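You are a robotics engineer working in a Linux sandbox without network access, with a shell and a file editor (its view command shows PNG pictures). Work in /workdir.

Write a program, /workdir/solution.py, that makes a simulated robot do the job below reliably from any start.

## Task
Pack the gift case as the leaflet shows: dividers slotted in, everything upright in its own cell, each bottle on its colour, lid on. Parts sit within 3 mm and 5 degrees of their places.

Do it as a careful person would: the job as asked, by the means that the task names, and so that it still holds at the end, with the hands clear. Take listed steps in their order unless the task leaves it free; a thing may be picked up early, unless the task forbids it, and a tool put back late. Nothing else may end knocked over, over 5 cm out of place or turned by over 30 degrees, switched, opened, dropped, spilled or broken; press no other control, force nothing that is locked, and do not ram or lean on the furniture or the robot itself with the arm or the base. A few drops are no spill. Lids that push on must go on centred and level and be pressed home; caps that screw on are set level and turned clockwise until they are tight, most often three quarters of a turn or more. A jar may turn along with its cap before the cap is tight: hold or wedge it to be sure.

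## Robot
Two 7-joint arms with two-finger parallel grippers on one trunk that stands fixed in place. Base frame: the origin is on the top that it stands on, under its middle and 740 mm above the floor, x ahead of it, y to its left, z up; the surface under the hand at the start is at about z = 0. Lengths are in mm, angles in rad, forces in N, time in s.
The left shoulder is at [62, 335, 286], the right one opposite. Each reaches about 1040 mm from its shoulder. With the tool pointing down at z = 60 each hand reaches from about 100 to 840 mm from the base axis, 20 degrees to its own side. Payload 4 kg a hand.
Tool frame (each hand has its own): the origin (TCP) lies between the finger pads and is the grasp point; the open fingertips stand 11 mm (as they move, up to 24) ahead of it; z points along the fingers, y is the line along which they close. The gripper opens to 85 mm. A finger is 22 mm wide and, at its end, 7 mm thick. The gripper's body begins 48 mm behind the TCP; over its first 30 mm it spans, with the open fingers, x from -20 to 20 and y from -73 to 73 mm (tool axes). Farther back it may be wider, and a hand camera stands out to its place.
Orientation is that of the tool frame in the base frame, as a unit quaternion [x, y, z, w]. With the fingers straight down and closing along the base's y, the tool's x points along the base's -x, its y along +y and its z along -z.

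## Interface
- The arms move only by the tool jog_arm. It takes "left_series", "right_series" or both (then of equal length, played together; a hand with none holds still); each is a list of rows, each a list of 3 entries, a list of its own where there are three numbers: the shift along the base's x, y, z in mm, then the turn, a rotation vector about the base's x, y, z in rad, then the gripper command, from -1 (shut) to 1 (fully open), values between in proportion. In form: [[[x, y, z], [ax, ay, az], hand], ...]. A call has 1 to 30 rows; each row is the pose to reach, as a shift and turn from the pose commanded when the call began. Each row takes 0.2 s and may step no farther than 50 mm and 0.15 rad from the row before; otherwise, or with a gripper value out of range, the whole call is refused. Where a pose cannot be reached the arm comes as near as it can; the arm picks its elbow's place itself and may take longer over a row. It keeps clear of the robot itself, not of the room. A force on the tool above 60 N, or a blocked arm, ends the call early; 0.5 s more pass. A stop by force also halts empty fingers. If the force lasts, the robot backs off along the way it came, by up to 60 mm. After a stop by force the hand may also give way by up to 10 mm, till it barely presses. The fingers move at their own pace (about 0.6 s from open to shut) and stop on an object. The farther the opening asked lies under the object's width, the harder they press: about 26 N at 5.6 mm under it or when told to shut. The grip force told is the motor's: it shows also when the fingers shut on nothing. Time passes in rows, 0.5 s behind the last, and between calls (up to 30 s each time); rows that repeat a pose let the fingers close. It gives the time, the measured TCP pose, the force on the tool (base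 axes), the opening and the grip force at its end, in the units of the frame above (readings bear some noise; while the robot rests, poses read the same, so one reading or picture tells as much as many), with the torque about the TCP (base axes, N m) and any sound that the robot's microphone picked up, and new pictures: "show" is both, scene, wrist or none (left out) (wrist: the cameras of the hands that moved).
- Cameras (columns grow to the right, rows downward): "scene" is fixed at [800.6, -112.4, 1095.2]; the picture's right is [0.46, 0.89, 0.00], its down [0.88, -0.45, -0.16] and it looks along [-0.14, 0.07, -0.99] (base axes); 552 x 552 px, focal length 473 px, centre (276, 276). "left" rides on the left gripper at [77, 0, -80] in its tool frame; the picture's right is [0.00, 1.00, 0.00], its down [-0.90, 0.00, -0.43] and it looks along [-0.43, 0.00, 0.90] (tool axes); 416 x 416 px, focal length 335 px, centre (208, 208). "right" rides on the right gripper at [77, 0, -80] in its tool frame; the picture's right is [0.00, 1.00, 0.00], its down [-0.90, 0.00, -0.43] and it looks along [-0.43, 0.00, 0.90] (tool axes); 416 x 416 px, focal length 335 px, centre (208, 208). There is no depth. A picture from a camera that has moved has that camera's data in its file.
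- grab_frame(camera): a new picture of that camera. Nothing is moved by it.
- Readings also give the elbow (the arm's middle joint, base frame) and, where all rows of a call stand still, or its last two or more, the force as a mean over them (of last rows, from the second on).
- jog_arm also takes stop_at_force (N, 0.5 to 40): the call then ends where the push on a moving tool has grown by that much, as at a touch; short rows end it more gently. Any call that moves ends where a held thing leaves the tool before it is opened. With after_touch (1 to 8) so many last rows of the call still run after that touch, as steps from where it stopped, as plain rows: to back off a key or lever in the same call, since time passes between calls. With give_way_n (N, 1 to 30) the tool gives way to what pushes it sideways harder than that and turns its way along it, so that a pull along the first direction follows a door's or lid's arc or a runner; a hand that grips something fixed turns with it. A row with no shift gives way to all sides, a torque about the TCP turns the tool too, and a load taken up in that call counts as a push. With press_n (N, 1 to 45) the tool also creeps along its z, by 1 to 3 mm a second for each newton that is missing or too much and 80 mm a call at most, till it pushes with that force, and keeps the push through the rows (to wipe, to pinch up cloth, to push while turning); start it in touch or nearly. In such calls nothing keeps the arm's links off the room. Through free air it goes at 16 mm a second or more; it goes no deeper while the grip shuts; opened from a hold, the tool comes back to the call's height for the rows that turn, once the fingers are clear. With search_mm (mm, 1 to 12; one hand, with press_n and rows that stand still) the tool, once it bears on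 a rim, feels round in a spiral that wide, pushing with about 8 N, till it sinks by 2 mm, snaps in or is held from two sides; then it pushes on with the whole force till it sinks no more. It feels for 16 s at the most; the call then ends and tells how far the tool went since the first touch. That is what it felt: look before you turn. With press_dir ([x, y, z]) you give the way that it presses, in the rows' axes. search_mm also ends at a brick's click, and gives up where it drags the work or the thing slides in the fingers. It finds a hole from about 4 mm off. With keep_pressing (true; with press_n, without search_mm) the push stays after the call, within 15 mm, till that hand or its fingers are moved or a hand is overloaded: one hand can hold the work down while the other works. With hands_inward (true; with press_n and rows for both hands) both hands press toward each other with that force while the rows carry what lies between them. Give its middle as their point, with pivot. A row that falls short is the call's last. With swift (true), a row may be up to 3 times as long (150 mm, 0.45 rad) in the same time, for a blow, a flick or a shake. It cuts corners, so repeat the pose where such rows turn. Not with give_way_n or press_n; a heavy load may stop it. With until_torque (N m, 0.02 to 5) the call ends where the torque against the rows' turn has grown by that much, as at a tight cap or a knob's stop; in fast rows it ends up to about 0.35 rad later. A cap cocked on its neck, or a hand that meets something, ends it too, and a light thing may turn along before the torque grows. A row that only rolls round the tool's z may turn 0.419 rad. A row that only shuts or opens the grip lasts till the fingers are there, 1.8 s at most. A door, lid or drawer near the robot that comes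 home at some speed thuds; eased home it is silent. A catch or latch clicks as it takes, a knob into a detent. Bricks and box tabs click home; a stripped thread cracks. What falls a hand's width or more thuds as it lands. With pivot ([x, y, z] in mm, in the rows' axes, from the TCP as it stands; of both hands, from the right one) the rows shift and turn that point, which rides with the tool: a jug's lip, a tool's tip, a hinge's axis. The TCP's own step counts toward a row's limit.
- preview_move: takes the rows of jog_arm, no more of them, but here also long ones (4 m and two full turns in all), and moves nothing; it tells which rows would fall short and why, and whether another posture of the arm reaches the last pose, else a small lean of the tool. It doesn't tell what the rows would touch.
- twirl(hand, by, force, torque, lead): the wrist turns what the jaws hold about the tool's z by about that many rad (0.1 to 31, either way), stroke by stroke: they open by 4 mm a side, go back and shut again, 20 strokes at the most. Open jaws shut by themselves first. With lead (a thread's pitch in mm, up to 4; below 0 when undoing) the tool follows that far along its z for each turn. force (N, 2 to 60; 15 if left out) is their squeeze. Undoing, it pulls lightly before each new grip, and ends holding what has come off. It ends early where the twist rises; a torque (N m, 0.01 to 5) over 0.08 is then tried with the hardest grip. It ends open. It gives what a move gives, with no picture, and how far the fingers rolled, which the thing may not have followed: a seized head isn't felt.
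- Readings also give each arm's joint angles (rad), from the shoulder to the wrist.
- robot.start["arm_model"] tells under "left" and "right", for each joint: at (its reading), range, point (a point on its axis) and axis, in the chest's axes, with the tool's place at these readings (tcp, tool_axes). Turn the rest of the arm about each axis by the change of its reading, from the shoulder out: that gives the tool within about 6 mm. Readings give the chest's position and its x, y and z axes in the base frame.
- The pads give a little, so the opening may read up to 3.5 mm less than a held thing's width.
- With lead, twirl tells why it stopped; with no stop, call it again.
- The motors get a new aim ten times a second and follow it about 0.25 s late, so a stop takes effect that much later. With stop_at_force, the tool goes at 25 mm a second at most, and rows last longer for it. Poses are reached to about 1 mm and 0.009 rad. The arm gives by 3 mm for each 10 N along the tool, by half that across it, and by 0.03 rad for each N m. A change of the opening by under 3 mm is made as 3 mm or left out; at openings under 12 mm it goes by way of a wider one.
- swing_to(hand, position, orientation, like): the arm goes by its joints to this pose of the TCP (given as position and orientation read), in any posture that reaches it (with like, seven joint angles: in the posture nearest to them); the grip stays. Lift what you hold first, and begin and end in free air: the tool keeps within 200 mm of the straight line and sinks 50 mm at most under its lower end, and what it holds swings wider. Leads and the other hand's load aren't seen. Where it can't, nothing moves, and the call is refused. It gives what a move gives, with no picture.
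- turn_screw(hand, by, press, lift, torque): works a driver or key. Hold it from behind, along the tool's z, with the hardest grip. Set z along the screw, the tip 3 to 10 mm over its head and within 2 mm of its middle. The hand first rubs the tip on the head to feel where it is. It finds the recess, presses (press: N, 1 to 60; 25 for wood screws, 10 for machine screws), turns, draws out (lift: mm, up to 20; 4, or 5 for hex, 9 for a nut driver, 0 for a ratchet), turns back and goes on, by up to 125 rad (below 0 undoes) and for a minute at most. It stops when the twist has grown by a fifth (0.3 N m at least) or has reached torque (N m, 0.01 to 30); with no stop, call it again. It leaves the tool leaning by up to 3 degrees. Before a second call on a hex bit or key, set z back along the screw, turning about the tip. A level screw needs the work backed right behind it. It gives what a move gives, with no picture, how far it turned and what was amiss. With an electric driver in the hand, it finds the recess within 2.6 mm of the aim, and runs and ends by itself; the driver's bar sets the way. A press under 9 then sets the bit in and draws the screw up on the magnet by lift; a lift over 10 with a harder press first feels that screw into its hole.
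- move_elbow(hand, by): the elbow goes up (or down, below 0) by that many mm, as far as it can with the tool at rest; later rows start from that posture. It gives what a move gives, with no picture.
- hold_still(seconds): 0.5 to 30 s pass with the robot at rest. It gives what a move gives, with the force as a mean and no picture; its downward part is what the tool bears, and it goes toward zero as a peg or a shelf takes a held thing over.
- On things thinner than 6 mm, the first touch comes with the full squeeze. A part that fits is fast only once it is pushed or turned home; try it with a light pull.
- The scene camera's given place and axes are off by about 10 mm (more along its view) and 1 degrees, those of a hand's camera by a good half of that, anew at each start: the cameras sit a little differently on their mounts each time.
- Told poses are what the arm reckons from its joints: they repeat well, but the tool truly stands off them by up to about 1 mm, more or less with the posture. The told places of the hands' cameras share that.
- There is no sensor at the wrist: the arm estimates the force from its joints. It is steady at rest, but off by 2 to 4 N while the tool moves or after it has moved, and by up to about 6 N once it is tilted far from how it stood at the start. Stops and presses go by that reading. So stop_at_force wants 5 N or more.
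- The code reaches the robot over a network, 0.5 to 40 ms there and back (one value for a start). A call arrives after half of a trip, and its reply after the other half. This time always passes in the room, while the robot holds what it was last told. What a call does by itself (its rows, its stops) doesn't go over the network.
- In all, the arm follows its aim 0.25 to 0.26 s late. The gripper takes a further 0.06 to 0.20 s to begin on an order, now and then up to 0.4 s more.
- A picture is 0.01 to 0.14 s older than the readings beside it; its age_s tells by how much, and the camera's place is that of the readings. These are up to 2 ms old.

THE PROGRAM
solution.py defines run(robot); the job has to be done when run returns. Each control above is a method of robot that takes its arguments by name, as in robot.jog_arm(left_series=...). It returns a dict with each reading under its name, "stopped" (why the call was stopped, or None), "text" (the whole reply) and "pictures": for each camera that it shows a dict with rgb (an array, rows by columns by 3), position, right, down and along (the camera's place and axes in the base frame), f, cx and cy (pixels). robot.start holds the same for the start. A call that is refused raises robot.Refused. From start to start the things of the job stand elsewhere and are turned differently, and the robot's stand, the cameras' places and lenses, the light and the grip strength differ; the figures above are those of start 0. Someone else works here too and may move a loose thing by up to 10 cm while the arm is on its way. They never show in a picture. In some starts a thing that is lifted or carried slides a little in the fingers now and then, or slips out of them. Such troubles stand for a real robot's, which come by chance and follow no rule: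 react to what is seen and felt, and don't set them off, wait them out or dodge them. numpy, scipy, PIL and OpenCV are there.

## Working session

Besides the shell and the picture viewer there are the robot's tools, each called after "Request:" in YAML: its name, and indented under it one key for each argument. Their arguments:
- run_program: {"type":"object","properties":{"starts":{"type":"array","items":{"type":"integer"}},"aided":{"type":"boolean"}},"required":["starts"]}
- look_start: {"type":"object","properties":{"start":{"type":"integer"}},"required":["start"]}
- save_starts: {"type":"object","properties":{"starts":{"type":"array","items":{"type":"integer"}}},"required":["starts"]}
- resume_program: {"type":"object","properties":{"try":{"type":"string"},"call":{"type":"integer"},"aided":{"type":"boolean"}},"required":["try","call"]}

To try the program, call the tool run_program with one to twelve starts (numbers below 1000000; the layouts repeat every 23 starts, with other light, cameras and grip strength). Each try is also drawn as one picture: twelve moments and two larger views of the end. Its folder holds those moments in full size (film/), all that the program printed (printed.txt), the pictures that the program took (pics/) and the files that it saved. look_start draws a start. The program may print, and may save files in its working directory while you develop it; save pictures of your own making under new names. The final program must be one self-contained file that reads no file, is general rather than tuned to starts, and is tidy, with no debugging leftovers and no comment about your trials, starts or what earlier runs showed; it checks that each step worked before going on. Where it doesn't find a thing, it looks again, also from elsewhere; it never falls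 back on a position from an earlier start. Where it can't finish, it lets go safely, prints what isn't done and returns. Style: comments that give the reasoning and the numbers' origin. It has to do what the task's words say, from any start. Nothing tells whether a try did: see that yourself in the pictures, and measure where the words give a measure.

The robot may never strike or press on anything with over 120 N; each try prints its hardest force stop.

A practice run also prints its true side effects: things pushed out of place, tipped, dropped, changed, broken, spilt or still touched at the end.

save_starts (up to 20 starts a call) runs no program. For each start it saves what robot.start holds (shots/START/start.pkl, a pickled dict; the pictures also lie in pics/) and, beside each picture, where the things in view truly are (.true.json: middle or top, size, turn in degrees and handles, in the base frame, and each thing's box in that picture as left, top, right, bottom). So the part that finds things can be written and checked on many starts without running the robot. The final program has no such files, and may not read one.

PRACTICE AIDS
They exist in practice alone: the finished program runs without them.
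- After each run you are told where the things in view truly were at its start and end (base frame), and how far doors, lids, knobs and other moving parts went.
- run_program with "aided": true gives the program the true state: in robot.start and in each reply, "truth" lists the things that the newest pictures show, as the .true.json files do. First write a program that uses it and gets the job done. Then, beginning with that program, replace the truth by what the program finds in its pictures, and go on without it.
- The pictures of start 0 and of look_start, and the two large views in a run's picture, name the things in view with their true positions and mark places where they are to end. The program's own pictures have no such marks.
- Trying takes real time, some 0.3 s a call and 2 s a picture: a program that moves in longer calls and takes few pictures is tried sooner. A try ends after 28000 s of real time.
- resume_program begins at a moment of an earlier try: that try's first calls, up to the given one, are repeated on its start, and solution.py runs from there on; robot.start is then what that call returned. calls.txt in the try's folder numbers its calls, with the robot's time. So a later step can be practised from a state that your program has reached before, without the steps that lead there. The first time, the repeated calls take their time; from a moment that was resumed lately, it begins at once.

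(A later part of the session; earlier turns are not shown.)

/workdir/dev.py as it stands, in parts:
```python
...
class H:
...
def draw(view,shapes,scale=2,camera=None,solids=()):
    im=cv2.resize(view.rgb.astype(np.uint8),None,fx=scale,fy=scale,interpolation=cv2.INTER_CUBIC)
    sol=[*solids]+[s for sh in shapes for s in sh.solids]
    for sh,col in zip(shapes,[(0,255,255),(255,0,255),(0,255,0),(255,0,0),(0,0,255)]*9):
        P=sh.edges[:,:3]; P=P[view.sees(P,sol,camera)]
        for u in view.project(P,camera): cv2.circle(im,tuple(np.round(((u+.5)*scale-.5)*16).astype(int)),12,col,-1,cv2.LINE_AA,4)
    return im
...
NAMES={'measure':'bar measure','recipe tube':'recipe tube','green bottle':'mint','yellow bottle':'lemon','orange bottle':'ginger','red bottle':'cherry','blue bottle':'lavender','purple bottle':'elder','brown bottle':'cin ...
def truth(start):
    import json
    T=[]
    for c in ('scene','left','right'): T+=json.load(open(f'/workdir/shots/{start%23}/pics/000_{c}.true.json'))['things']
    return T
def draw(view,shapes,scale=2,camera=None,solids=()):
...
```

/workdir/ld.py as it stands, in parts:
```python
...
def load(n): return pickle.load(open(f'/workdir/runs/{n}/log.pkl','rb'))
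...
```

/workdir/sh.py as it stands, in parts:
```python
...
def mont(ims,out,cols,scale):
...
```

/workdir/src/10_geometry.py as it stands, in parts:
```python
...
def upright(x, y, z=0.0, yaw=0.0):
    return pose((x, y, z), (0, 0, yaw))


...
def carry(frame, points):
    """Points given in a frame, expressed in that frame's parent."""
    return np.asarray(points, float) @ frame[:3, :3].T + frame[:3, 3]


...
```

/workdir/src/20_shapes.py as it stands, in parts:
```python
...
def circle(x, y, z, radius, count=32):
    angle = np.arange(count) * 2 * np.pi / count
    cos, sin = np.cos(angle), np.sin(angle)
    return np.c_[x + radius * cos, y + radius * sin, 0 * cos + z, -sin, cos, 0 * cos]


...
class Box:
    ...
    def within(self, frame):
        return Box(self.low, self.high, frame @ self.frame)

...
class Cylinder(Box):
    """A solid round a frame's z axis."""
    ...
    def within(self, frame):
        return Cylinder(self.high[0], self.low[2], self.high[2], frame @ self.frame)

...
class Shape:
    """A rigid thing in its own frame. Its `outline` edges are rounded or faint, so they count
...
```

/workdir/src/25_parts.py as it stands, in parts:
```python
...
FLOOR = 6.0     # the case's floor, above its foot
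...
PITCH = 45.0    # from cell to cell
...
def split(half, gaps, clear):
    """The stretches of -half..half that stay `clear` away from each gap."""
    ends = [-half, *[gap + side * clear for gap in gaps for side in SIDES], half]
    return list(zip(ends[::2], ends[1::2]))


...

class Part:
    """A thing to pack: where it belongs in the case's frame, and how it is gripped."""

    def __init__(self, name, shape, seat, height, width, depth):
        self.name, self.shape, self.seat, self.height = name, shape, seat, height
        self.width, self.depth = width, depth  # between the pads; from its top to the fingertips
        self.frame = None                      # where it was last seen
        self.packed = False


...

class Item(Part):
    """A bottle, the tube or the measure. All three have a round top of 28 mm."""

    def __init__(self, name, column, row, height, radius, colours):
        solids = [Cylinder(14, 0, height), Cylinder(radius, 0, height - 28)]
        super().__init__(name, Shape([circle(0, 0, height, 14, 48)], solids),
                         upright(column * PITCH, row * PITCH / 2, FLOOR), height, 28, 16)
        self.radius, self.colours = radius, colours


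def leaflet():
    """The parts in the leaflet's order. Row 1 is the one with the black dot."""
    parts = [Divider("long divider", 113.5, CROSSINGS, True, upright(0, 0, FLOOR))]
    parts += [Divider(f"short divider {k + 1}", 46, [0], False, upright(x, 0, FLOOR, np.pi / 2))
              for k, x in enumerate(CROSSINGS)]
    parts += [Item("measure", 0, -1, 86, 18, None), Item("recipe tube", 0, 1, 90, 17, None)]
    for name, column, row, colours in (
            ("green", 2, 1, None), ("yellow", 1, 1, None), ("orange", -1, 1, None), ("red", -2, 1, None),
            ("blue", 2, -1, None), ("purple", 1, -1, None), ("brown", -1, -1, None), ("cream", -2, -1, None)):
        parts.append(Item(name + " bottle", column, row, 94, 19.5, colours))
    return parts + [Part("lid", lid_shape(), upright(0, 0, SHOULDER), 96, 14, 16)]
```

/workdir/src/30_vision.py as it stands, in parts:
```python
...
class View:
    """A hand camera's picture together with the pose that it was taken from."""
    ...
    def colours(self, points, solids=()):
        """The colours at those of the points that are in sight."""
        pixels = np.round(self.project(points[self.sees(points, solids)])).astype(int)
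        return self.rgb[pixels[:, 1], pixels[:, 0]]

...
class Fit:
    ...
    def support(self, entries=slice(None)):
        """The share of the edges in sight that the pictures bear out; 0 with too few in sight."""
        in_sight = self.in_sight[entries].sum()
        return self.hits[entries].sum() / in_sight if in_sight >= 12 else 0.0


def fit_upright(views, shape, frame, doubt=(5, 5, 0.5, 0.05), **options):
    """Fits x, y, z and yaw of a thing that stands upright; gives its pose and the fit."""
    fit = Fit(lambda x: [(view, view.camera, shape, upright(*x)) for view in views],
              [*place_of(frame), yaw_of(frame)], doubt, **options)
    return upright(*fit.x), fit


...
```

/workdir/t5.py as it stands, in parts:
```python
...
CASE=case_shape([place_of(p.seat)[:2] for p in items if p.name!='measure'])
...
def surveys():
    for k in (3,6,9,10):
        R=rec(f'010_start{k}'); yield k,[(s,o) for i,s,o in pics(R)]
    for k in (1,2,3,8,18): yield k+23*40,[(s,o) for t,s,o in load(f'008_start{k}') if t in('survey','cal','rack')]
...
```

```bash
cd /workdir && cat aided1.py; ls runs; ls runs/008_start1 runs/010_start3; cat sh.py
```

```text
import numpy as np, pickle
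from scipy.spatial.transform import Rotation as Rot
np.set_printoptions(precision=1,suppress=True,linewidth=200)
DOWN = Rot.from_quat([0,1,0,0])
def ori(yaw, pitch=0.0):
    return Rot.from_euler('z', yaw) * Rot.from_euler('y', pitch) * DOWN
SH={'left':np.array([62,335.]),'right':np.array([62,-335.])}
LOG=[]
class Arm:
    def __init__(s, robot, side):
        s.r=robot; s.side=side; s.o=robot.start
        s.p=np.array(robot.start[side+'_position'],float)
        s.R=Rot.from_quat(robot.start[side+'_orientation'])
        s.g=1.0; s.yaw=0
    @property
    def pos(s): return np.array(s.o[s.side+'_position'])
    @property
    def rot(s): return Rot.from_quat(s.o[s.side+'_orientation'])
    def go(s,p=None,yaw=None,w=None,show=None,extra=0,step=40,tag='',pitch=0,**kw):
        p=s.p if p is None else np.array(p,float)
        yaw=s.yaw if yaw is None else yaw
        if w is not None: s.g=max(-1,min(1,w/42.5-1))
        d=p-s.p
        err=(ori(yaw,pitch)*(Rot.from_euler('z',yaw-s.yaw)*s.R).inv()).as_rotvec()
        n=max(1,int(np.ceil(max(np.linalg.norm(d)/step,(abs(yaw-s.yaw)+np.linalg.norm(err))/0.14))))
        p0,R0,y0=s.p,s.R,s.yaw
        P=[(p0+d*(k+1)/n,Rot.from_rotvec(err*(k+1)/n)*Rot.from_euler('z',(yaw-y0)*(k+1)/n)*R0) for k in range(n)]
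        P+=P[-1:]*extra
        while P:
            m=min(len(P),20 if abs(yaw-y0)>2.5 else 30)
            rows=[[list(q-s.p),list((r*s.R.inv()).as_rotvec()),s.g] for q,r in P[:m]]
            a={s.side+'_series':rows}
            if show and len(P)==m: a['show']=show
            s.o=o=s.r.jog_arm(**a,**kw)
            s.p,s.R=P[m-1]; P=P[m:]
            if o['stopped']: break
        s.yaw=yaw
        e=(s.rot*s.R.inv()).as_rotvec()
        print(tag,s.side[0],o['t'],s.p,s.pos-s.p,e*1000,'F',o[s.side+'_force'],'w',o[s.side+'_width'],o[s.side+'_grip_force'],o['stopped'] or '',[l for l in o['text'].split('\n') if 'sound' in l or 'short' in l[:60] and 'divider' not in l] or '')
        if o['stopped'] or np.linalg.norm(s.pos-s.p)>2.5: s.p=s.pos
        if show: LOG.append((tag,s.side,dict(o)))
        return o
def run(robot):
    L=Arm(robot,'left'); R=Arm(robot,'right')
    K={}
    def upd(o):
        for t in o.get('truth',[]):
            if 'short' in t['name']: continue
            if t['name'] in K and np.linalg.norm(np.array(K[t['name']]['centre'])-t['centre'])>4 and not (cur[0] and cur[0] in t['name']): print('   MOVED',o.get('t'),t['name'],K[t['name']]['centre'],t['centre'],t['yaw'],t['tilt'])
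            K[t['name']]=t
    cur=[None]
    upd(robot.start)
    T=robot.start['truth']
    def get(n): return [t for k,t in K.items() if n in k][0]
    def held(a,n,tag,o):
        upd(o)
        c=[t for t in o['truth'] if n in t['name']]
        if not c:
            o=robot.grab_frame(camera='scene'); upd(o); c=[t for t in o['truth'] if n in t['name']]
        if not c: print('   held',n,'not seen'); return
        t=min(c,key=lambda t:np.linalg.norm(t['centre']-a.pos))
        print('   held',tag,n,a.rot.inv().apply(t['centre']-a.pos),t['centre'],t['yaw'],t['tilt'])
    ld=np.array(get('long')['centre']); C=ld[:2]+[-35,290]
    H=np.pi/2
    def view(a,yaw,h,pitch=0):
        Rr=ori(yaw,pitch)
        cam=Rr.apply([77,0,-80]); al=Rr.apply([-0.4314,0,0.9022]); dn=Rr.apply([-0.9022,0,-0.4314])
        al=al-0.1*dn
        a.go(np.r_[C,14]-al*(h/-al[2])-cam,yaw,pitch=pitch,show='wrist',tag='cal')
    try:
        for y in (500,300,100): L.go([470,y,340],pitch=0.2,show='wrist',tag='survey')
        L.go([480,380,330])
        for y in (-500,-300,-100): R.go([470,y,340],pitch=0.2,show='wrist',tag='survey')
        for a,sg in ((R,-1),(L,1)):
            for yaw,h,pitch in [(0,260,0.25),(H,290,0),(2*H,260,0.25),(1.5*H,250,-0.1),(H/2,250,0)]: view(a,sg*yaw,h,pitch)
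            a.go([480,sg*380,330],0)
        R.go([610,-20+ld[1],230],-H,show='wrist',tag='rack')
        def pick(a,n,c,yaw,w,zg,zup):
            cur[0]=None
            for k in range(4):
                if n!='short':
                    t=get(n); c=np.array(t['centre'][:2])
                    if n=='lid': yaw=np.radians(t['yaw']%180-180)
                    if t['tilt']>10: print('TIPPED',n,t); return False
                o=a.go([*c,max(200,zg+100)],yaw,w=w,show='wrist',tag=n+' pre'); upd(o)
                if n!='short' and np.linalg.norm(get(n)['centre'][:2]-c)>2: continue
                o=a.go([*c,zg+(58 if 'sh' in n or 'long' in n else 25)],show='wrist',tag=n+' near'); upd(o)
                if n!='short' and np.linalg.norm(get(n)['centre'][:2]-c)>2: continue
                a.go([*c,zg],step=15); cur[0]=n; o=a.go(w=0,extra=2,show='wrist',tag=n+' grip'); held(a,n,'grip',o)
                o=a.go([*c,zup],step=25,show='wrist',tag=n+' up'); held(a,n,'up',o)
                if o[a.side+'_width']>1.5: return True
                print('LOST',n); o=a.go([*c,zup],w=w,show='wrist',tag=n+' lost'); held(a,n,'lost',o)
            return False
        if pick(R,'long',ld[:2],-H,16,72,200):
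            o=R.go([*C,200]); o=R.go([*C,135],show='wrist',tag='long over');  held(R,'long','over',o)
            R.go([*C,110],step=1,stop_at_force=6,tag='enter'); R.go([*C,77],step=2,stop_at_force=10,tag='seat')
            R.go(w=16,extra=2); o=R.go([*C,200],show='wrist',tag='long done'); held(R,'long','end',o)
        for d,dy in zip([ld[:2]+d for d in ([100,-65],[100,65],[50,-65],[50,65])],(67.5,22.5,-22.5,-67.5)):
            if not pick(R,'short',d+[0,-16],-H,16,72,200): continue
            t=C+[15.6,dy]
            R.go([*t,200],0); o=R.go([*t,142],show='wrist',tag='short over');  held(R,'short','over',o)
            R.go([*t,112],step=1,stop_at_force=6,tag='enter'); R.go([*t,77],step=2,stop_at_force=10,tag='seat')
            R.go(w=16,extra=2); o=R.go([*t,200],show='wrist',tag='short done'); held(R,'short','end',o)
        R.go([450,-380,330],0)
        items=[('measure',1,0,86),('tube',-1,0,90),('mint',-1,2,94),('lemon',-1,1,94),('ginger',-1,-1,94),('cherry',-1,-2,94),('lavender',1,2,94),('elder',1,1,94),('cinnamon',1,-1,94),('vanilla',1,-2,94)]
        for n,i,j,h in items:
            c=get(n)['centre'][:2]; t=C+[22.5*i,45*j]
            a=min((L,R),key=lambda a:max(np.linalg.norm(c-SH[a.side]),np.linalg.norm(t-SH[a.side])))
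            sg=1 if a is L else -1
            if a is R: L.go([480,380,230])
            zg=8+h-15+22
            if pick(a,n,c,sg*H/2,46,zg,zg+115):
                a.go([*t,zg+115]); o=a.go([*t,zg+72],show='wrist',tag=n+' over'); held(a,n,'over',o)
                a.go([*t,zg+45],step=1,stop_at_force=6,tag='enter'); o=a.go([*t,zg+5],step=2,stop_at_force=8,tag='seat')
                a.go(w=36,extra=2); o=a.go([*t,200],show='wrist',tag=n+' done'); held(a,n,'end',o)
            if a is R: a.go([450,-380,330],0)
        L.go([480,380,330],0)
        if pick(R,'lid',None,0,40,112,235):
            R.go([*C,235],-H); o=R.go([*C,176],step=8,show='wrist',tag='lid over'); held(R,'lid','over',o)
            R.go([*C,146],step=1,stop_at_force=8,tag='enter'); R.go([*C,130],step=1,stop_at_force=15,tag='seat')
            R.go(w=40,extra=2); o=R.go([*C,250],show='wrist',tag='lid done'); held(R,'lid','end',o)
        R.go([450,-380,330],0)
    finally:
        pickle.dump(LOG,open('log.pkl','wb'))
003_start4
004_start0
005_start0
006_start0
007_start0
008_start1
008_start18
008_start2
008_start3
008_start6
008_start8
009_start1
010_start10
010_start3
010_start6
010_start9
011_start2
runs/008_start1:
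calls.txt
film
film.png
log.pkl
pics
printed.txt
solution.py

runs/010_start3:
calls.txt
film
film.png
log.txt
pics
printed.txt
rec.pkl
solution.py
import pickle,sys
from PIL import Image
def mont(ims,out,cols,scale):
    ims=[Image.fromarray(i) for i in ims]
    w=int(max(i.width for i in ims)*scale);h=int(max(i.height for i in ims)*scale)
    rows=(len(ims)+cols-1)//cols
    M=Image.new('RGB',(w*cols,h*rows))
    for k,i in enumerate(ims):
        M.paste(i.resize((int(i.width*scale),int(i.height*scale)),Image.BICUBIC),((k%cols)*w,(k//cols)*h))
    M.save(out)
```

View /workdir/start0/pics/000_scene.png

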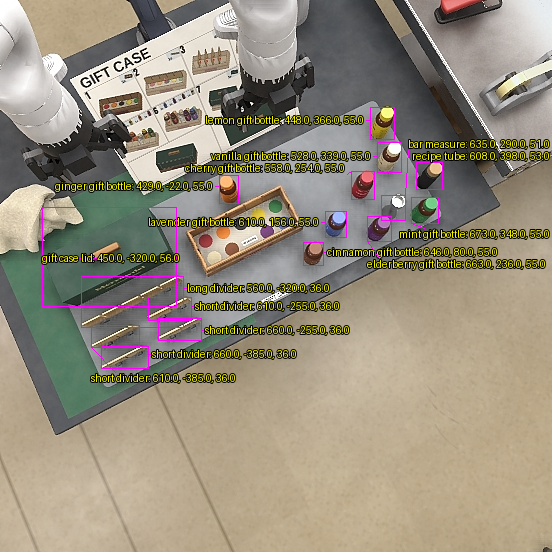

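```bash
cd /workdir && python - <<'E'
s=open('src/25_parts.py').read()
a=s.index('class Part:')
s=s[:a]+'''def round_shape(height, rings, bodies):
    """A turned thing: the flat of its 28 mm top, and the outlines of cylinders (radius, bottom,
    top). `rings` (radius, height) add single circles to the outline."""
    rings = [*rings] + [(radius, z) for radius, bottom, top in bodies
                        for z in np.linspace(bottom, top, round((top - bottom) / 3) + 1)]
    return Shape([np.zeros((0, 6))], [Cylinder(radius - 0.1, bottom, top) for radius, bottom, top in bodies],
                 [circle(0, 0, z, radius, 48) for radius, z in rings])


'''+s[a:]
open('/tmp/x.py','w').write(s)
E
cat > t9.py <<'E'
from t5 import *
cal=pickle.load(open('cal3.pkl','rb'))
# item positions over layouts
for k in range(23):
    T=truth(k); it={t['name']:t['centre'] for t in T if any(n in t['name'] for n in('bottle','tube','measure'))}
    A=np.array(list(it.values()))
    need=[min(np.linalg.norm(np.r_[c[:2],108+115+310]-[62,s*335,286]) for s in(1,-1)) for c in A]
    print(k,len(A),A[:,0].min(),A[:,0].max(),A[:,1].min(),A[:,1].max(),np.sort(need)[-3:].round(), [tuple(c[:2]) for c in A if c[0]<400])
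E
python t9.py
```

```text
0 10 429.0 673.0 -22.0 398.0 [657. 659. 683.] []
1 10 393.0 697.0 -23.0 408.0 [681. 683. 684.] [(np.float64(393.0), np.float64(270.0)), (np.float64(396.0), np.float64(137.0))]
2 10 384.0 699.0 -4.0 420.0 [683. 710. 714.] [(np.float64(390.0), np.float64(291.0)), (np.float64(384.0), np.float64(72.0))]
3 10 384.0 698.0 -7.0 444.0 [605. 610. 684.] [(np.float64(386.0), np.float64(97.0)), (np.float64(384.0), np.float64(299.0))]
4 10 386.0 696.0 52.0 435.0 [651. 660. 687.] [(np.float64(386.0), np.float64(52.0))]
5 10 423.0 692.0 15.0 442.0 [610. 676. 731.] []
6 10 391.0 696.0 -47.0 334.0 [645. 680. 688.] [(np.float64(391.0), np.float64(64.0))]
7 10 452.0 696.0 53.0 460.0 [663. 685. 715.] []
8 10 387.0 695.0 -7.0 443.0 [610. 681. 730.] [(np.float64(387.0), np.float64(-7.0))]
9 10 340.0 646.0 -59.0 374.0 [594. 636. 706.] [(np.float64(345.0), np.float64(244.0)), (np.float64(347.0), np.float64(174.0)), (np.float64(340.0), np.float64(-59.0))]
10 10 395.0 682.0 -88.0 344.0 [670. 674. 691.] [(np.float64(395.0), np.float64(192.0))]
11 10 349.0 638.0 18.0 480.0 [620. 649. 678.] [(np.float64(378.0), np.float64(369.0)), (np.float64(349.0), np.float64(276.0)), (np.float64(373.0), np.float64(135.0))]
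12 10 382.0 678.0 -46.0 428.0 [567. 668. 718.] [(np.float64(391.0), np.float64(90.0)), (np.float64(382.0), np.float64(181.0))]
13 10 378.0 697.0 102.0 440.0 [615. 647. 682.] [(np.float64(378.0), np.float64(258.0))]
14 10 414.0 696.0 54.0 382.0 [677. 688. 733.] []
15 10 385.0 689.0 -3.0 448.0 [642. 675. 712.] [(np.float64(385.0), np.float64(38.0))]
16 10 388.0 693.0 -20.0 447.0 [675. 688. 728.] [(np.float64(388.0), np.float64(66.0))]
17 10 389.0 678.0 -108.0 339.0 [667. 675. 738.] [(np.float64(389.0), np.float64(226.0))]
18 10 335.0 647.0 107.0 540.0 [603. 638. 646.] [(np.float64(388.0), np.float64(520.0)), (np.float64(348.0), np.float64(107.0)), (np.float64(335.0), np.float64(250.0))]
19 10 406.0 688.0 21.0 422.0 [644. 677. 704.] []
20 10 386.0 694.0 41.0 397.0 [680. 682. 697.] [(np.float64(390.0), np.float64(289.0)), (np.float64(386.0), np.float64(45.0))]
21 10 396.0 668.0 1.0 447.0 [660. 667. 722.] [(np.float64(396.0), np.float64(274.0))]
22 10 330.0 645.0 42.0 382.0 [612. 634. 655.] [(np.float64(360.0), np.float64(143.0)), (np.float64(330.0), np.float64(276.0)), (np.float64(368.0), np.float64(81.0))]
```

```bash
cd /workdir && python - <<'E'
s=open('src/25_parts.py').read()
a=s.index('class Item(Part):'); b=s.index('def leaflet')
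s=s[:a]+'''class Item(Part):
    """A bottle, the tube or the measure, as a stack of cylinders (radius, bottom, top). All three
    end in a top of 28 mm whose edge is chamfered by about 1 mm."""

    def __init__(self, name, column, row, height, stack, colours):
        outline = [circle(0, 0, z, radius, 48) for radius, bottom, top in stack
                   for z in np.linspace(bottom, top, round((top - bottom) / 3) + 1)]
        solids = [Cylinder(radius - 0.1, bottom, top) for radius, bottom, top in stack]
        solids.append(Cylinder(10, 0, height - 1))
        super().__init__(name, Shape([circle(0, 0, height - 0.5, 13.5)], solids, outline),
                         upright(column * PITCH, row * PITCH / 2, FLOOR), height, 28, 16)
        self.colours = colours


'''+s[b:]
s=s.replace('Item("measure", 0, -1, 86, 18, None), Item("recipe tube", 0, 1, 90, 17, None)','Item("measure", 0, -1, 86, [(18, 0, 1), (14, 69, 85)], None), Item("recipe tube", 0, 1, 90, [(17, 1, 67), (14, 72, 89)], None)')
s=s.replace('row, 94, 19.5, colours','row, 94, [(19.5, 4, 62), (14, 77, 93)], colours')
open('src/25_parts.py','w').write(s)
E
cat > t9.py <<'E'
from t5 import *
cal=pickle.load(open('cal3.pkl','rb')); E={}; ims=[]
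for k in (1,2,3,8,18):
    L=load(f'008_start{k}'); hs={s:H(s) for s in ('left','right')}
    for s in hs: hs[s].mount=cal[k+920,s]
    for tag,s,o in L:
        for p in items:
            key=NAMES[p.name].split()[-1]
            for st in ('pre','near'):
                if tag==key+' '+st:
                    t=[t for t in o['truth'] if NAMES[p.name] in t['name']]
                    if not t: continue
                    c=np.array(t[0]['centre']); v=View(hs[s],o)
                    G,fit=fit_upright([v],p.shape,upright(c[0]+2,c[1]-2,8),(5,5,0.5,1e-4),reaches=(12,8,5,3,2,1.5))
                    E.setdefault((st,'bottle' if 'bottle' in p.name else p.name),[]).append([*(G[:2,3]-c[:2]),G[2,3]-8,fit.support(),fit.in_sight.sum()])
                    if k in(3,8) and p.name in('measure','recipe tube','purple bottle'): ims.append(draw(v,[p.shape.within(G)],1.5))
for k,e in E.items(): e=np.array(e); print(k,len(e),'mean',e.mean(0),'sd',e.std(0),'max',abs(e[:,:2]).max(),'minsup',e[:,3].min().round(2))
mont(ims,'v/a.png',4,0.7)
E
python t9.py
```

```text
('pre', 'measure') 5 mean [  0.65   0.2    0.52   0.69 124.6 ] sd [0.35 0.38 0.14 0.03 0.8 ] max 1.2545266311716432 minsup 0.65
('near', 'measure') 5 mean [  0.53  -0.02   0.51   0.63 126.4 ] sd [0.43 0.57 0.35 0.08 0.49] max 1.0940004141357917 minsup 0.5
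('pre', 'recipe tube') 5 mean [  0.38   0.09  -0.18   0.91 171.4 ] sd [ 0.22  0.29  0.2   0.02 10.95] max 0.7350314815879528 minsup 0.87
('near', 'recipe tube') 5 mean [  0.49   0.05   0.13   0.88 184.2 ] sd [0.33 0.25 0.34 0.02 8.73] max 1.072446228602189 minsup 0.85
('pre', 'bottle') 41 mean [ -0.09  -0.19   0.12   0.9  153.32] sd [ 0.37  0.48  0.32  0.05 13.96] max 1.7621624194591163 minsup 0.75
('near', 'bottle') 41 mean [ -0.13  -0.19   0.3    0.87 162.  ] sd [ 0.4   0.44  0.43  0.05 14.74] max 1.513542471809501 minsup 0.73
```

View /workdir/v/a.png

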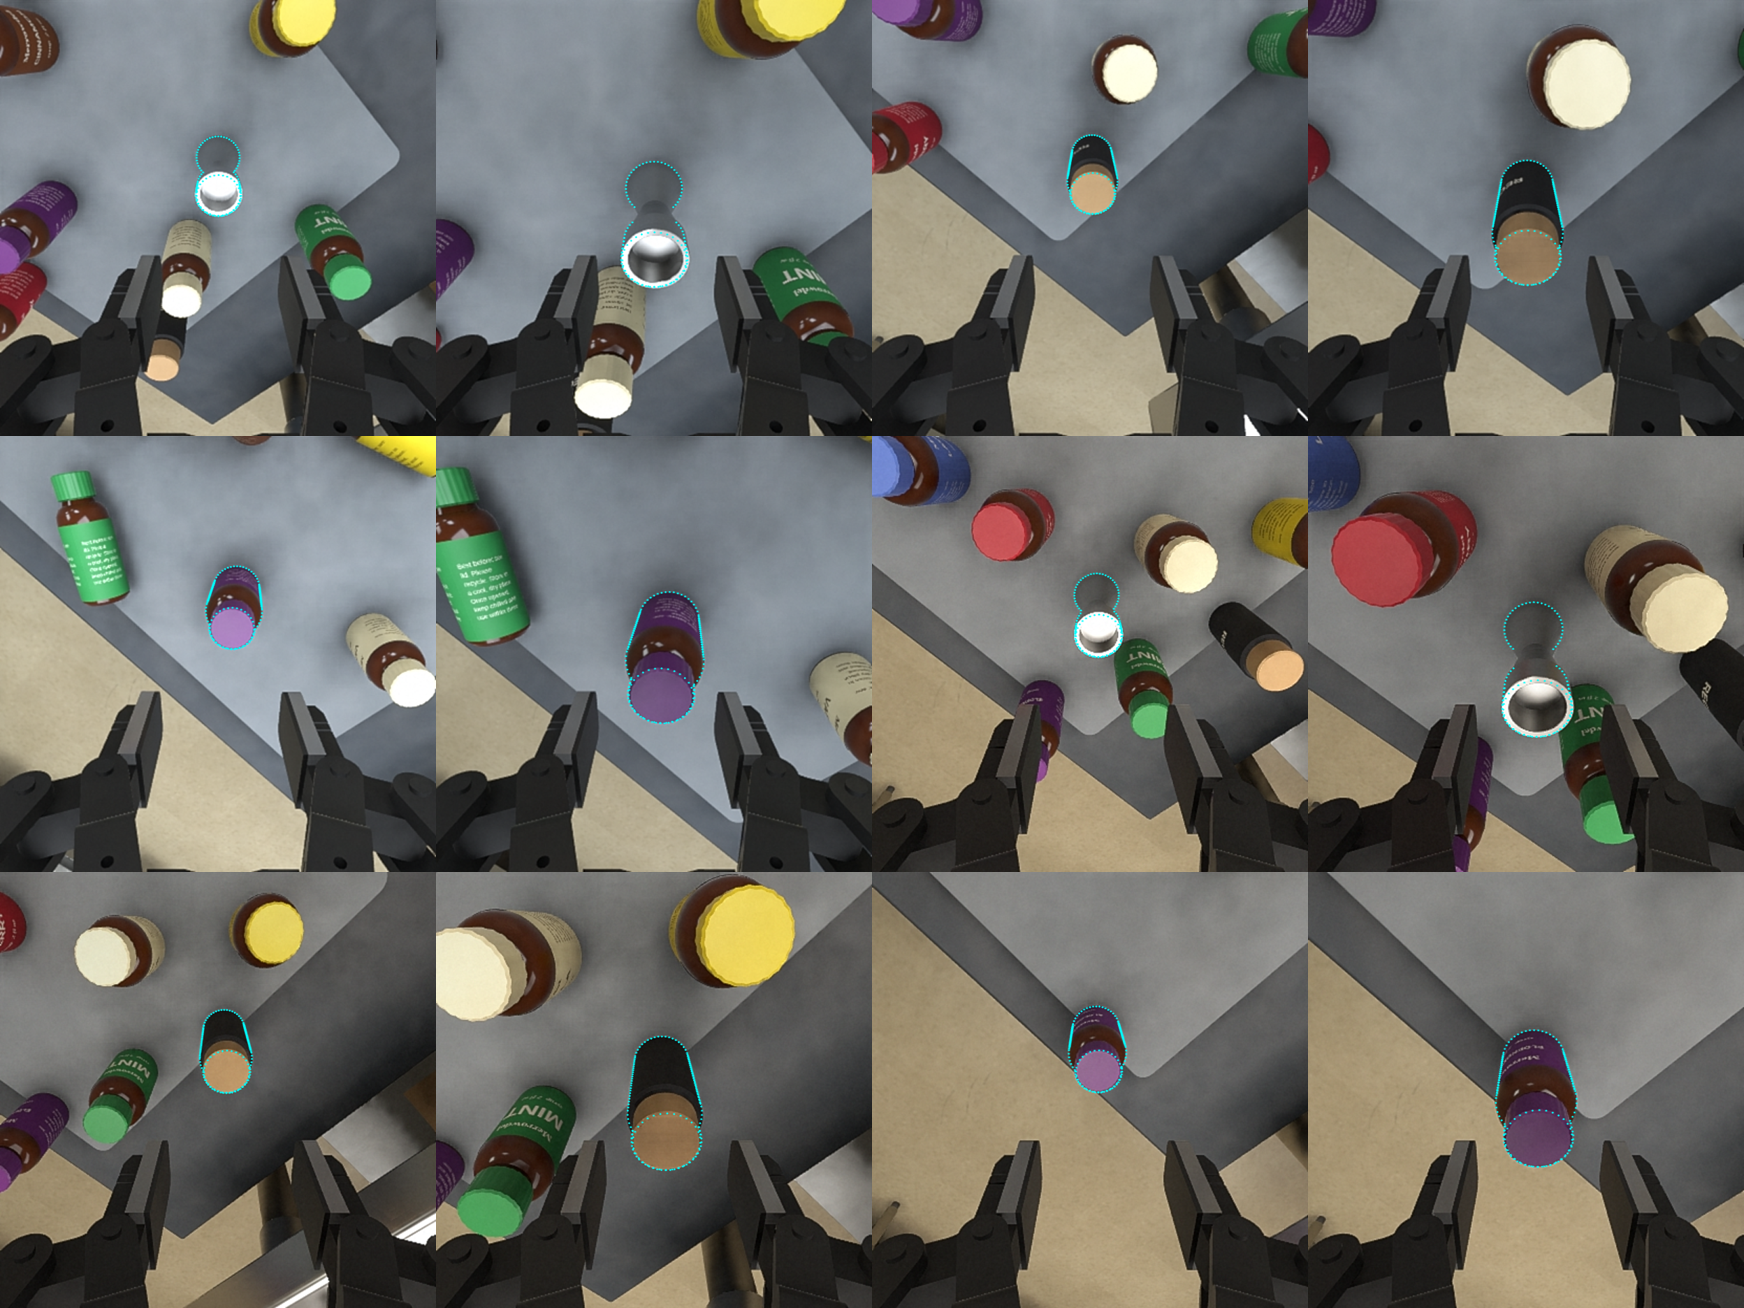

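```bash
cd /workdir && grep -n -i "LOST\|TIPPED\|MOVED" runs/00[78]_start*/printed.txt | cut -c1-230; grep -n -i "mint" runs/008_start3/printed.txt | cut -c1-200 | head -20
```

```text
runs/008_start18/printed.txt:88:LOST short
runs/008_start18/printed.txt:89:short lost r 161.3 [ 560. -121.  200.] [-0.1 -0.6  0.3] [ 1.4 -1.4  2.8] F [0.5, 0.5, -0.6] w 16.0 0.0  
runs/008_start18/printed.txt:90:   held lost short [ 15.4  -0.1 164.3] [560.0, -106.0, 36.0] 90.0 0
runs/008_start18/printed.txt:121:   MOVED 211.4 long divider [476.0, 120.0, 42.0] [476.0, 119.0, 46.0] 90.0 2
runs/008_start18/printed.txt:250:LOST vanilla
runs/008_start18/printed.txt:251:vanilla lost l 408.0 [461. 473. 224.] [ 0.3  0.4 -0.4] [ 5.5  2.3 -1.4] F [-1.6, 0.8, 0.4] w 46.4 0.0  
runs/008_start18/printed.txt:252:   held lost vanilla [  2.3   0.4 168.6] [459.0, 473.0, 55.0] 0.0 0
runs/008_start3/printed.txt:106:   MOVED 169.6 long divider [524.0, 23.0, 64.0] [514.0, 24.0, 60.0] 90.0 36
runs/008_start3/printed.txt:112:   MOVED 183.4 long divider [514.0, 24.0, 60.0] [510.0, 27.0, 59.0] 92.0 40
runs/008_start3/printed.txt:123:   MOVED 196.0 long divider [510.0, 27.0, 59.0] [513.0, 24.0, 59.0] 89.0 40
runs/008_start3/printed.txt:124:   MOVED 196.0 bar measure [547.0, 20.0, 57.0] [550.0, 32.0, 57.0] 135.0 1
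runs/008_start3/printed.txt:130:   MOVED 203.2 bar measure [550.0, 32.0, 57.0] [552.0, 40.0, 58.0] 125.0 6
runs/008_start3/printed.txt:141:   MOVED 217.7 recipe tube [515.0, 7.0, 87.0] [516.0, 15.0, 85.0] 50.0 55
runs/008_start3/printed.txt:147:   MOVED 225.1 long divider [511.0, 25.0, 60.0] [524.0, 24.0, 58.0] 98.0 90
runs/008_start3/printed.txt:148:   MOVED 225.1 recipe tube [516.0, 15.0, 85.0] [535.0, 16.0, 75.0] 97.0 90
runs/008_start3/printed.txt:149:   MOVED 225.1 bar measure [553.0, 42.0, 58.0] [559.0, 45.0, 60.0] 127.0 12
runs/008_start3/printed.txt:160:   MOVED 235.4 mint gift bottle [503.0, 109.0, 108.0] [663.0, 158.0, 28.0] -35.0 90
runs/008_start3/printed.txt:169:   MOVED 248.7 lemon gift bottle [502.0, 62.0, 149.0] [458.0, 249.0, 28.0] -157.0 90
runs/008_start3/printed.txt:178:   MOVED 256.7 long divider [522.0, 24.0, 58.0] [525.0, 17.0, 58.0] 98.0 90
runs/008_start3/printed.txt:179:   MOVED 256.7 recipe tube [531.0, 18.0, 75.0] [533.0, 3.0, 70.0] 97.0 89
runs/008_start3/printed.txt:188:   MOVED 267.4 ginger gift bottle [469.0, -60.0, 89.0] [357.0, -121.0, 25.0] -36.0 83
runs/008_start3/printed.txt:189:   MOVED 267.4 gift case lid [450.0, -270.0, 56.0] [448.0, -277.0, 56.0] 92.0 0
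runs/008_start3/printed.txt:203:   MOVED 286.3 long divider [525.0, 17.0, 58.0] [518.0, 43.0, 58.0] 102.0 90
runs/008_start3/printed.txt:204:   MOVED 286.3 recipe tube [533.0, 3.0, 70.0] [531.0, 30.0, 70.0] 101.0 89
runs/008_start3/printed.txt:205:   MOVED 286.3 bar measure [557.0, 48.0, 59.0] [551.0, 79.0, 57.0] 73.0 0
runs/008_start3/printed.txt:216:   MOVED 294.8 long divider [518.0, 43.0, 58.0] [518.0, 56.0, 58.0] 102.0 90
runs/008_start3/printed.txt:217:   MOVED 294.8 recipe tube [531.0, 30.0, 70.0] [530.0, 44.0, 71.0] 101.0 90
runs/008_start3/printed.txt:218:   MOVED 294.8 bar measure [551.0, 79.0, 57.0] [551.0, 90.0, 57.0] 67.0 1
runs/008_start3/printed.txt:234:   MOVED 309.3 long divider [518.0, 56.0, 58.0] [517.0, 52.0, 57.0] 102.0 90
runs/008_start3/printed.txt:235:   MOVED 309.3 lavender gift bottle [554.0, 111.0, 146.0] [402.0, 114.0, 28.0] 17.0 90
runs/008_start3/printed.txt:236:   MOVED 309.3 recipe tube [530.0, 44.0, 71.0] [533.0, 40.0, 70.0] 102.0 89
runs/008_start3/printed.txt:242:   MOVED 314.6 mint gift bottle [663.0, 158.0, 28.0] [674.0, 154.0, 28.0] -18.0 90
runs/008_start3/printed.txt:243:   MOVED 314.6 bar measure [551.0, 87.0, 57.0] [553.0, 113.0, 56.0] 74.0 46
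runs/008_start3/printed.txt:254:   MOVED 323.4 long divider [517.0, 49.0, 57.0] [516.0, 42.0, 58.0] 102.0 90
runs/008_start3/printed.txt:255:   MOVED 323.4 recipe tube [533.0, 37.0, 70.0] [532.0, 30.0, 70.0] 101.0 89
runs/008_start3/printed.txt:256:   MOVED 323.4 bar measure [553.0, 113.0, 56.0] [558.0, 110.0, 55.0] 71.0 49
runs/008_start3/printed.txt:262:   MOVED 329.0 long divider [516.0, 42.0, 58.0] [514.0, 57.0, 58.0] 103.0 90
runs/008_start3/printed.txt:263:   MOVED 329.0 recipe tube [532.0, 30.0, 70.0] [530.0, 46.0, 70.0] 104.0 89
runs/008_start3/printed.txt:274:   MOVED 340.2 long divider [513.0, 57.0, 58.0] [510.0, 52.0, 57.0] 101.0 90
runs/008_start3/printed.txt:275:   MOVED 340.2 cinnamon gift bottle [530.0, -48.0, 70.0] [522.0, -42.0, 73.0] -130.0 22
runs/008_start3/printed.txt:276:   MOVED 340.2 recipe tube [530.0, 46.0, 70.0] [527.0, 40.0, 70.0] 100.0 89
runs/008_start3/printed.txt:282:   MOVED 346.5 cinnamon gift bottle [522.0, -42.0, 73.0] [528.0, -46.0, 71.0] -134.0 28
runs/008_start3/printed.txt:286:   MOVED 352.2 vanilla gift bottle [572.0, -141.0, 46.0] [538.0, -150.0, 28.0] -123.0 90
runs/008_start3/printed.txt:295:   MOVED 362.1 bar measure [558.0, 109.0, 55.0] [557.0, 102.0, 53.0] 58.0 53
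runs/008_start3/printed.txt:301:   MOVED 369.3 bar measure [557.0, 102.0, 53.0] [556.0, 98.0, 52.0] 61.0 55
runs/008_start6/printed.txt:43:LOST short
runs/008_start6/printed.txt:44:short lost r 84.3 [ 660. -451.  200.] [-0.4 -0.8  0.1] [  11.9  499.4 2703. ] F [-0.3, 1.3, 0.3] w 16.0 0.1  
runs/008_start6/printed.txt:45:   held lost short [-66.7  17.3 149.5] [657.0, -439.0, 36.0] 90.0 0
runs/008_start6/printed.txt:53:LOST short
runs/008_start6/printed.txt:54:short lost r 91.2 [ 660. -451.  200.] [-0.3 -0.2  0.5] [  13.9  497.5 2701.6] F [1.1, -0.2, -0.2] w 16.0 0.0  
runs/008_start6/printed.txt:55:   held lost short [-65.3  17.5 139.8] [657.0, -436.0, 46.0] 91.0 14
runs/008_start6/printed.txt:62:   MOVED 97.3 long divider [528.0, -77.0, 64.0] [541.0, -80.0, 60.0] 67.0 44
runs/008_start6/printed.txt:64:LOST short
runs/008_start6/printed.txt:65:short lost r 98.5 [ 660. -451.  200.] [ 0.  -0.4  0. ] [  11.9  499.4 2703. ] F [0.1, -0.3, -0.6] w 16.0 0.1  
runs/008_start6/printed.txt:66:   held lost short [-62.8  15.9 139.2] [658.0, -439.0, 47.0] 87.0 15
runs/008_start6/printed.txt:74:LOST short
runs/008_start6/printed.txt:75:short lost r 105.8 [ 660. -451.  200.] [-0.1  0.2  0.5] [  13.9  497.5 2703.3] F [-1.1, 0.6, 0.1] w 16.0 0.1  
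runs/008_start6/printed.txt:76:   held lost short [-56.6  11.9 154. ] [658.0, -450.0, 36.0] 90.0 0
runs/008_start6/printed.txt:84:LOST short
runs/008_start6/printed.txt:85:short lost r 113.2 [ 660. -321.  200.] [-0.3  0.1 -0.2] [   9.9  497.5 2703.3] F [1.2, 1.6, -0.3] w 16.0 0.1  
runs/008_start6/printed.txt:86:   held lost short [-65.5  17.2 149.6] [657.0, -309.0, 36.0] 90.0 0
runs/008_start6/printed.txt:94:LOST short
runs/008_start6/printed.txt:95:short lost r 119.6 [ 660. -321.  200.] [ 0.   0.6 -0.4] [   9.9  497.  2700.6] F [0.0, -0.3, -1.0] w 16.0 0.0  
runs/008_start6/printed.txt:96:   held lost short [-62.7  15.3 150.6] [658.0, -312.0, 36.0] 90.0 0
runs/008_start6/printed.txt:104:LOST short
runs/008_start6/printed.txt:105:short lost r 126.6 [ 660. -321.  200.] [-0.6 -0.6  0.4] [   9.9  497.  2698.9] F [0.2, 1.6, -1.1] w 16.0 0.0  
runs/008_start6/printed.txt:106:   held lost short [-64.6  15.3 140.1] [659.0, -308.0, 46.0] 93.0 15
runs/008_start6/printed.txt:114:LOST short
runs/008_start6/printed.txt:115:short lost r 133.6 [ 660. -321.  200.] [-0.1 -0.6  0.2] [   9.9  497.  2698.9] F [0.2, 0.6, -0.5] w 16.0 0.1  
runs/008_start6/printed.txt:116:   held lost short [-61.1  17.7 139.9] [656.0, -310.0, 47.0] 88.0 15
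runs/008_start6/printed.txt:124:LOST short
runs/008_start6/printed.txt:125:short lost r 141.1 [ 610. -451.  200.] [0.  0.2 1. ] [   5.9  497.  2700.6] F [0.9, 1.5, -0.8] w 16.0 0.0  
runs/008_start6/printed.txt:126:   held lost short [-63.   16.9 151.8] [607.0, -442.0, 36.0] 90.0 0
runs/008_start6/printed.txt:134:LOST short
runs/008_start6/printed.txt:135:short lost r 147.7 [ 610. -451.  200.] [ 0.  -0.1  0.2] [   4.   495.  2700.9] F [0.1, 1.1, -0.4] w 16.0 0.0  
runs/008_start6/printed.txt:136:   held lost short [-62.3  15.7 139.6] [609.0, -439.0, 47.0] 91.0 15
runs/008_start6/printed.txt:144:LOST short
runs/008_start6/printed.txt:145:short lost r 154.6 [ 610. -451.  200.] [ 0.2 -0.4  0.3] [   2.   493.2 2699.5] F [-0.2, 0.8, -0.4] w 16.0 0.0  
runs/008_start6/printed.txt:146:   held lost short [-57.4  18.4 141.3] [605.0, -443.0, 47.0] 86.0 16
runs/008_start6/printed.txt:154:LOST short
runs/008_start6/printed.txt:155:short lost r 162.3 [ 610. -451.  200.] [ 0.6 -0.2  0.3] [  -2.   492.6 2698.5] F [-1.2, -0.3, -0.4] w 16.0 0.1  
runs/008_start6/printed.txt:156:   held lost short [-54.1  16.  154.4] [606.0, -451.0, 36.0] 90.0 4
runs/008_start6/printed.txt:164:LOST short
runs/008_start6/printed.txt:165:short lost r 169.5 [ 610. -321.  200.] [-0.4  0.4  0.3] [  -5.9  488.8 2699.1] F [-0.3, -0.2, 0.7] w 16.0 0.1  
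runs/008_start6/printed.txt:166:   held lost short [-63.3  18.5 150.9] [607.0, -310.0, 36.0] 90.0 0
runs/008_start6/printed.txt:174:LOST short
runs/008_start6/printed.txt:175:short lost r 176.1 [ 610. -321.  200.] [ 0.4 -0.3  0.3] [  -4.   490.7 2698.8] F [0.2, 1.1, -1.1] w 16.0 0.0  
runs/008_start6/printed.txt:176:   held lost short [-60.5  17.8 152. ] [607.0, -314.0, 36.0] 90.0 0
runs/008_start6/printed.txt:184:LOST short
runs/008_start6/printed.txt:185:short lost r 182.6 [ 610. -321.  200.] [-0.3 -0.3 -0.2] [  -7.9  490.7 2698.8] F [-0.6, 0.8, 0.6] w 16.0 0.1  
runs/008_start6/printed.txt:186:   held lost short [-57.   16.  152.8] [607.0, -318.0, 36.0] 90.0 1
runs/008_start6/printed.txt:194:LOST short
runs/008_start6/printed.txt:195:short lost r 189.3 [ 610. -321.  200.] [-0.5 -0.7  0. ] [  -7.9  490.7 2698.8] F [-0.7, 1.0, -1.6] w 16.0 0.1  
runs/008_start6/printed.txt:196:   held lost short [-53.3  16.3 154.3] [605.0, -322.0, 36.0] 90.0 4
runs/008_start6/printed.txt:212:   MOVED 212.5 long divider [538.0, -81.0, 59.0] [547.0, -79.0, 49.0] 66.0 66
runs/008_start6/printed.txt:243:   MOVED 259.8 bar measure [507.0, -26.0, 30.0] [531.0, -34.0, 30.0] -26.0 92
runs/008_start6/printed.txt:259:   MOVED 284.2 long divider [548.0, -79.0, 49.0] [559.0, -82.0, 55.0] 63.0 65
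runs/008_start6/printed.txt:260:   MOVED 284.2 bar measure [531.0, -34.0, 30.0] [535.0, -40.0, 30.0] -18.0 93
runs/008_start6/printed.txt:269:   MOVED 294.6 long divider [559.0, -82.0, 55.0] [559.0, -77.0, 53.0] 74.0 57
runs/008_start6/printed.txt:270:   MOVED 294.6 recipe tube [496.0, -134.0, 41.0] [496.0, -138.0, 31.0] 180.0 90
runs/008_start6/printed.txt:288:LOST cherry
runs/008_start6/printed.txt:289:cherry lost l 317.2 [696. 232. 224.] [0.  0.  0.3] [-0.8  1.8  3.1] F [0.3, 1.4, 0.4] w 46.4 0.1  
runs/008_start6/printed.txt:290:   held lost cherry [-146.2 -144.7  916.9] [900.0, 233.0, -693.0] -167.0 180
runs/008_start6/printed.txt:291:TIPPED cherry {'name': 'cherry gift bottle', 'centre': [900.0, 233.0, -693.0], 'size': [39.0, 39.0, 94.0], 'yaw': -167.0, 'tilt': 180, 'foot_top_z': [-740.0, -646.0]}
runs/008_start6/printed.txt:316:   MOVED 347.2 lavender gift bottle [542.0, 13.0, 102.0] [526.0, 0.0, 89.0] -25.0 38
runs/008_start6/printed.txt:341:   MOVED 379.5 cinnamon gift bottle [545.0, -123.0, 143.0] [435.0, -130.0, 49.0] -78.0 132
runs/008_start6/printed.txt:350:   MOVED 394.8 elderberry gift bottle [538.0, -38.0, 98.0] [517.0, -85.0, 68.0] -38.0 88
runs/008_start6/printed.txt:360:   MOVED 413.5 gift case lid [447.0, -371.0, 56.0] [492.0, -402.0, 56.0] 88.0 0
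runs/008_start6/printed.txt:370:   MOVED 424.9 ginger gift bottle [547.0, -126.0, 70.0] [547.0, -130.0, 74.0] 49.0 73
runs/008_start6/printed.txt:371:   MOVED 424.9 lemon gift bottle [500.0, -36.0, 61.0] [507.0, -36.0, 63.0] 18.0 7
runs/008_start6/printed.txt:372:   MOVED 424.9 elderberry gift bottle [518.0, -84.0, 68.0] [514.0, -83.0, 69.0] -43.0 87
runs/008_start6/printed.txt:373:   MOVED 424.9 lavender gift bottle [527.0, 3.0, 89.0] [524.0, 71.0, 50.0] 29.0 133
runs/008_start6/printed.txt:379:   MOVED 432.4 lemon gift bottle [507.0, -36.0, 63.0] [502.0, -35.0, 61.0] 15.0 1
runs/008_start6/printed.txt:380:   MOVED 432.4 lavender gift bottle [524.0, 71.0, 50.0] [518.0, 72.0, 49.0] 35.0 133
runs/008_start8/printed.txt:188:   MOVED 339.2 recipe tube [502.0, 18.0, 59.0] [502.0, 22.0, 60.0] 82.0 4
runs/008_start8/printed.txt:246:   MOVED 422.8 cinnamon gift bottle [547.0, -25.0, 120.0] [585.0, -205.0, 30.0] 178.0 89
132:mint pre l 206.6 [461. 444. 209.] [-0.3 -2.2  0.8] [-37.9 -28.7  13.9] F [1.3, -0.9, -0.1] w 45.6 0.0  
133:mint near l 208.3 [461. 444. 134.] [ 0.1 -1.5  0.8] [-38.7 -26.8  13.9] F [1.4, -0.4, 0.8] w 45.6 0.1  
135:mint grip l 210.7 [461. 444. 109.] [-0.4 -1.   0.1] [-38.7 -26.8  13.9] F [-0.2, 0.0, 1.7] w 27.2 42.7  
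136:   held grip mint [-1.5  2.9 54. ] [461.0, 444.0, 55.0] -58.0 1
137:mint up l 213.0 [461. 444. 224.] [ 0.5 -1.1  0.3] [-38.7 -26.8  13.9] F [0.4, -0.9, -2.7] w 27.2 42.9  
138:   held up mint [-1.6  1.5 54.3] [463.0, 443.0, 170.0] -58.0 0
140:mint over l 217.7 [502.5 110.  181. ] [-0.1 -1.2  0.3] [-38.7 -26.8  13.9] F [1.5, -0.2, -0.2] w 27.2 42.6  
142:   held over mint [-1.7  1.5 54.3] [504.0, 109.0, 127.0] -58.0 0
146:mint done l 225.1 [502.5 110.  200. ] [ 0.7  0.5 -0.2] [-36.1 -27.9  13.9] F [1.2, -2.5, 0.5] w 36.0 0.1  
150:   held end mint [ 0.7  3.2 91.8] [503.0, 109.0, 108.0] -58.0 1
160:   MOVED 235.4 mint gift bottle [503.0, 109.0, 108.0] [663.0, 158.0, 28.0] -35.0 90
242:   MOVED 314.6 mint gift bottle [663.0, 158.0, 28.0] [674.0, 154.0, 28.0] -18.0 90
```

```bash
cd /workdir && cat > t10.py <<'E'
from t5 import *
cal=pickle.load(open('cal3.pkl','rb')); F={}
for k,D in surveys():
    hs={s:H(s) for s in ('left','right')}
    for s in hs: hs[s].mount=cal[k,s]
    V=[View(hs[s],o) for s,o in D]; T=[t for s,o in D for t in o['truth']]
    fr={p.name:upright(*[t for t in T if NAMES[p.name] in t['name']][0]['centre'][:2],8) for p in items}
    sol=[s.within(fr[p.name]) for p in items for s in p.shape.solids]+[s.within(cal[k,'case']) for s in CASE.solids]
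    for p in items:
        top=np.vstack([circle(0,0,p.height+.5,r,8) for r in (4,8)])[:,:3]
        side=np.vstack([circle(0,0,z,19.6 if 'bottle' in p.name else 17.1 if 'tube' in p.name else 14.1,24) for z in range(12,58,5)])[:,:3]
        dot=np.vstack([circle(0,0,.6,r,8) for r in (4,8)])[:,:3]
        for s in hs:
            vs=[v for v in V if v.hand.side==s]
            F[k,s,p.name]=[np.vstack([v.colours(carry(f,q),sol) for v in vs]) for f,q in((fr[p.name],top),(fr[p.name],side),(cal[k,'case']@p.seat,dot))]
pickle.dump(F,open('col.pkl','wb'))
ks=sorted({k[0] for k in F}); im=np.zeros((len(ks)*2*40,10*3*40,3),np.uint8)
for i,(k,s) in enumerate([(k,s) for k in ks for s in hs]):
    for j,p in enumerate(items):
        for m in range(3):
            c=F[k,s,p.name][m]
            if len(c)>5: im[i*40:i*40+38,j*120+m*36:j*120+m*36+36]=np.median(c,0)
mont([im],'v/a.png',1,1)
E
python t10.py
```

```text
(no output)
```

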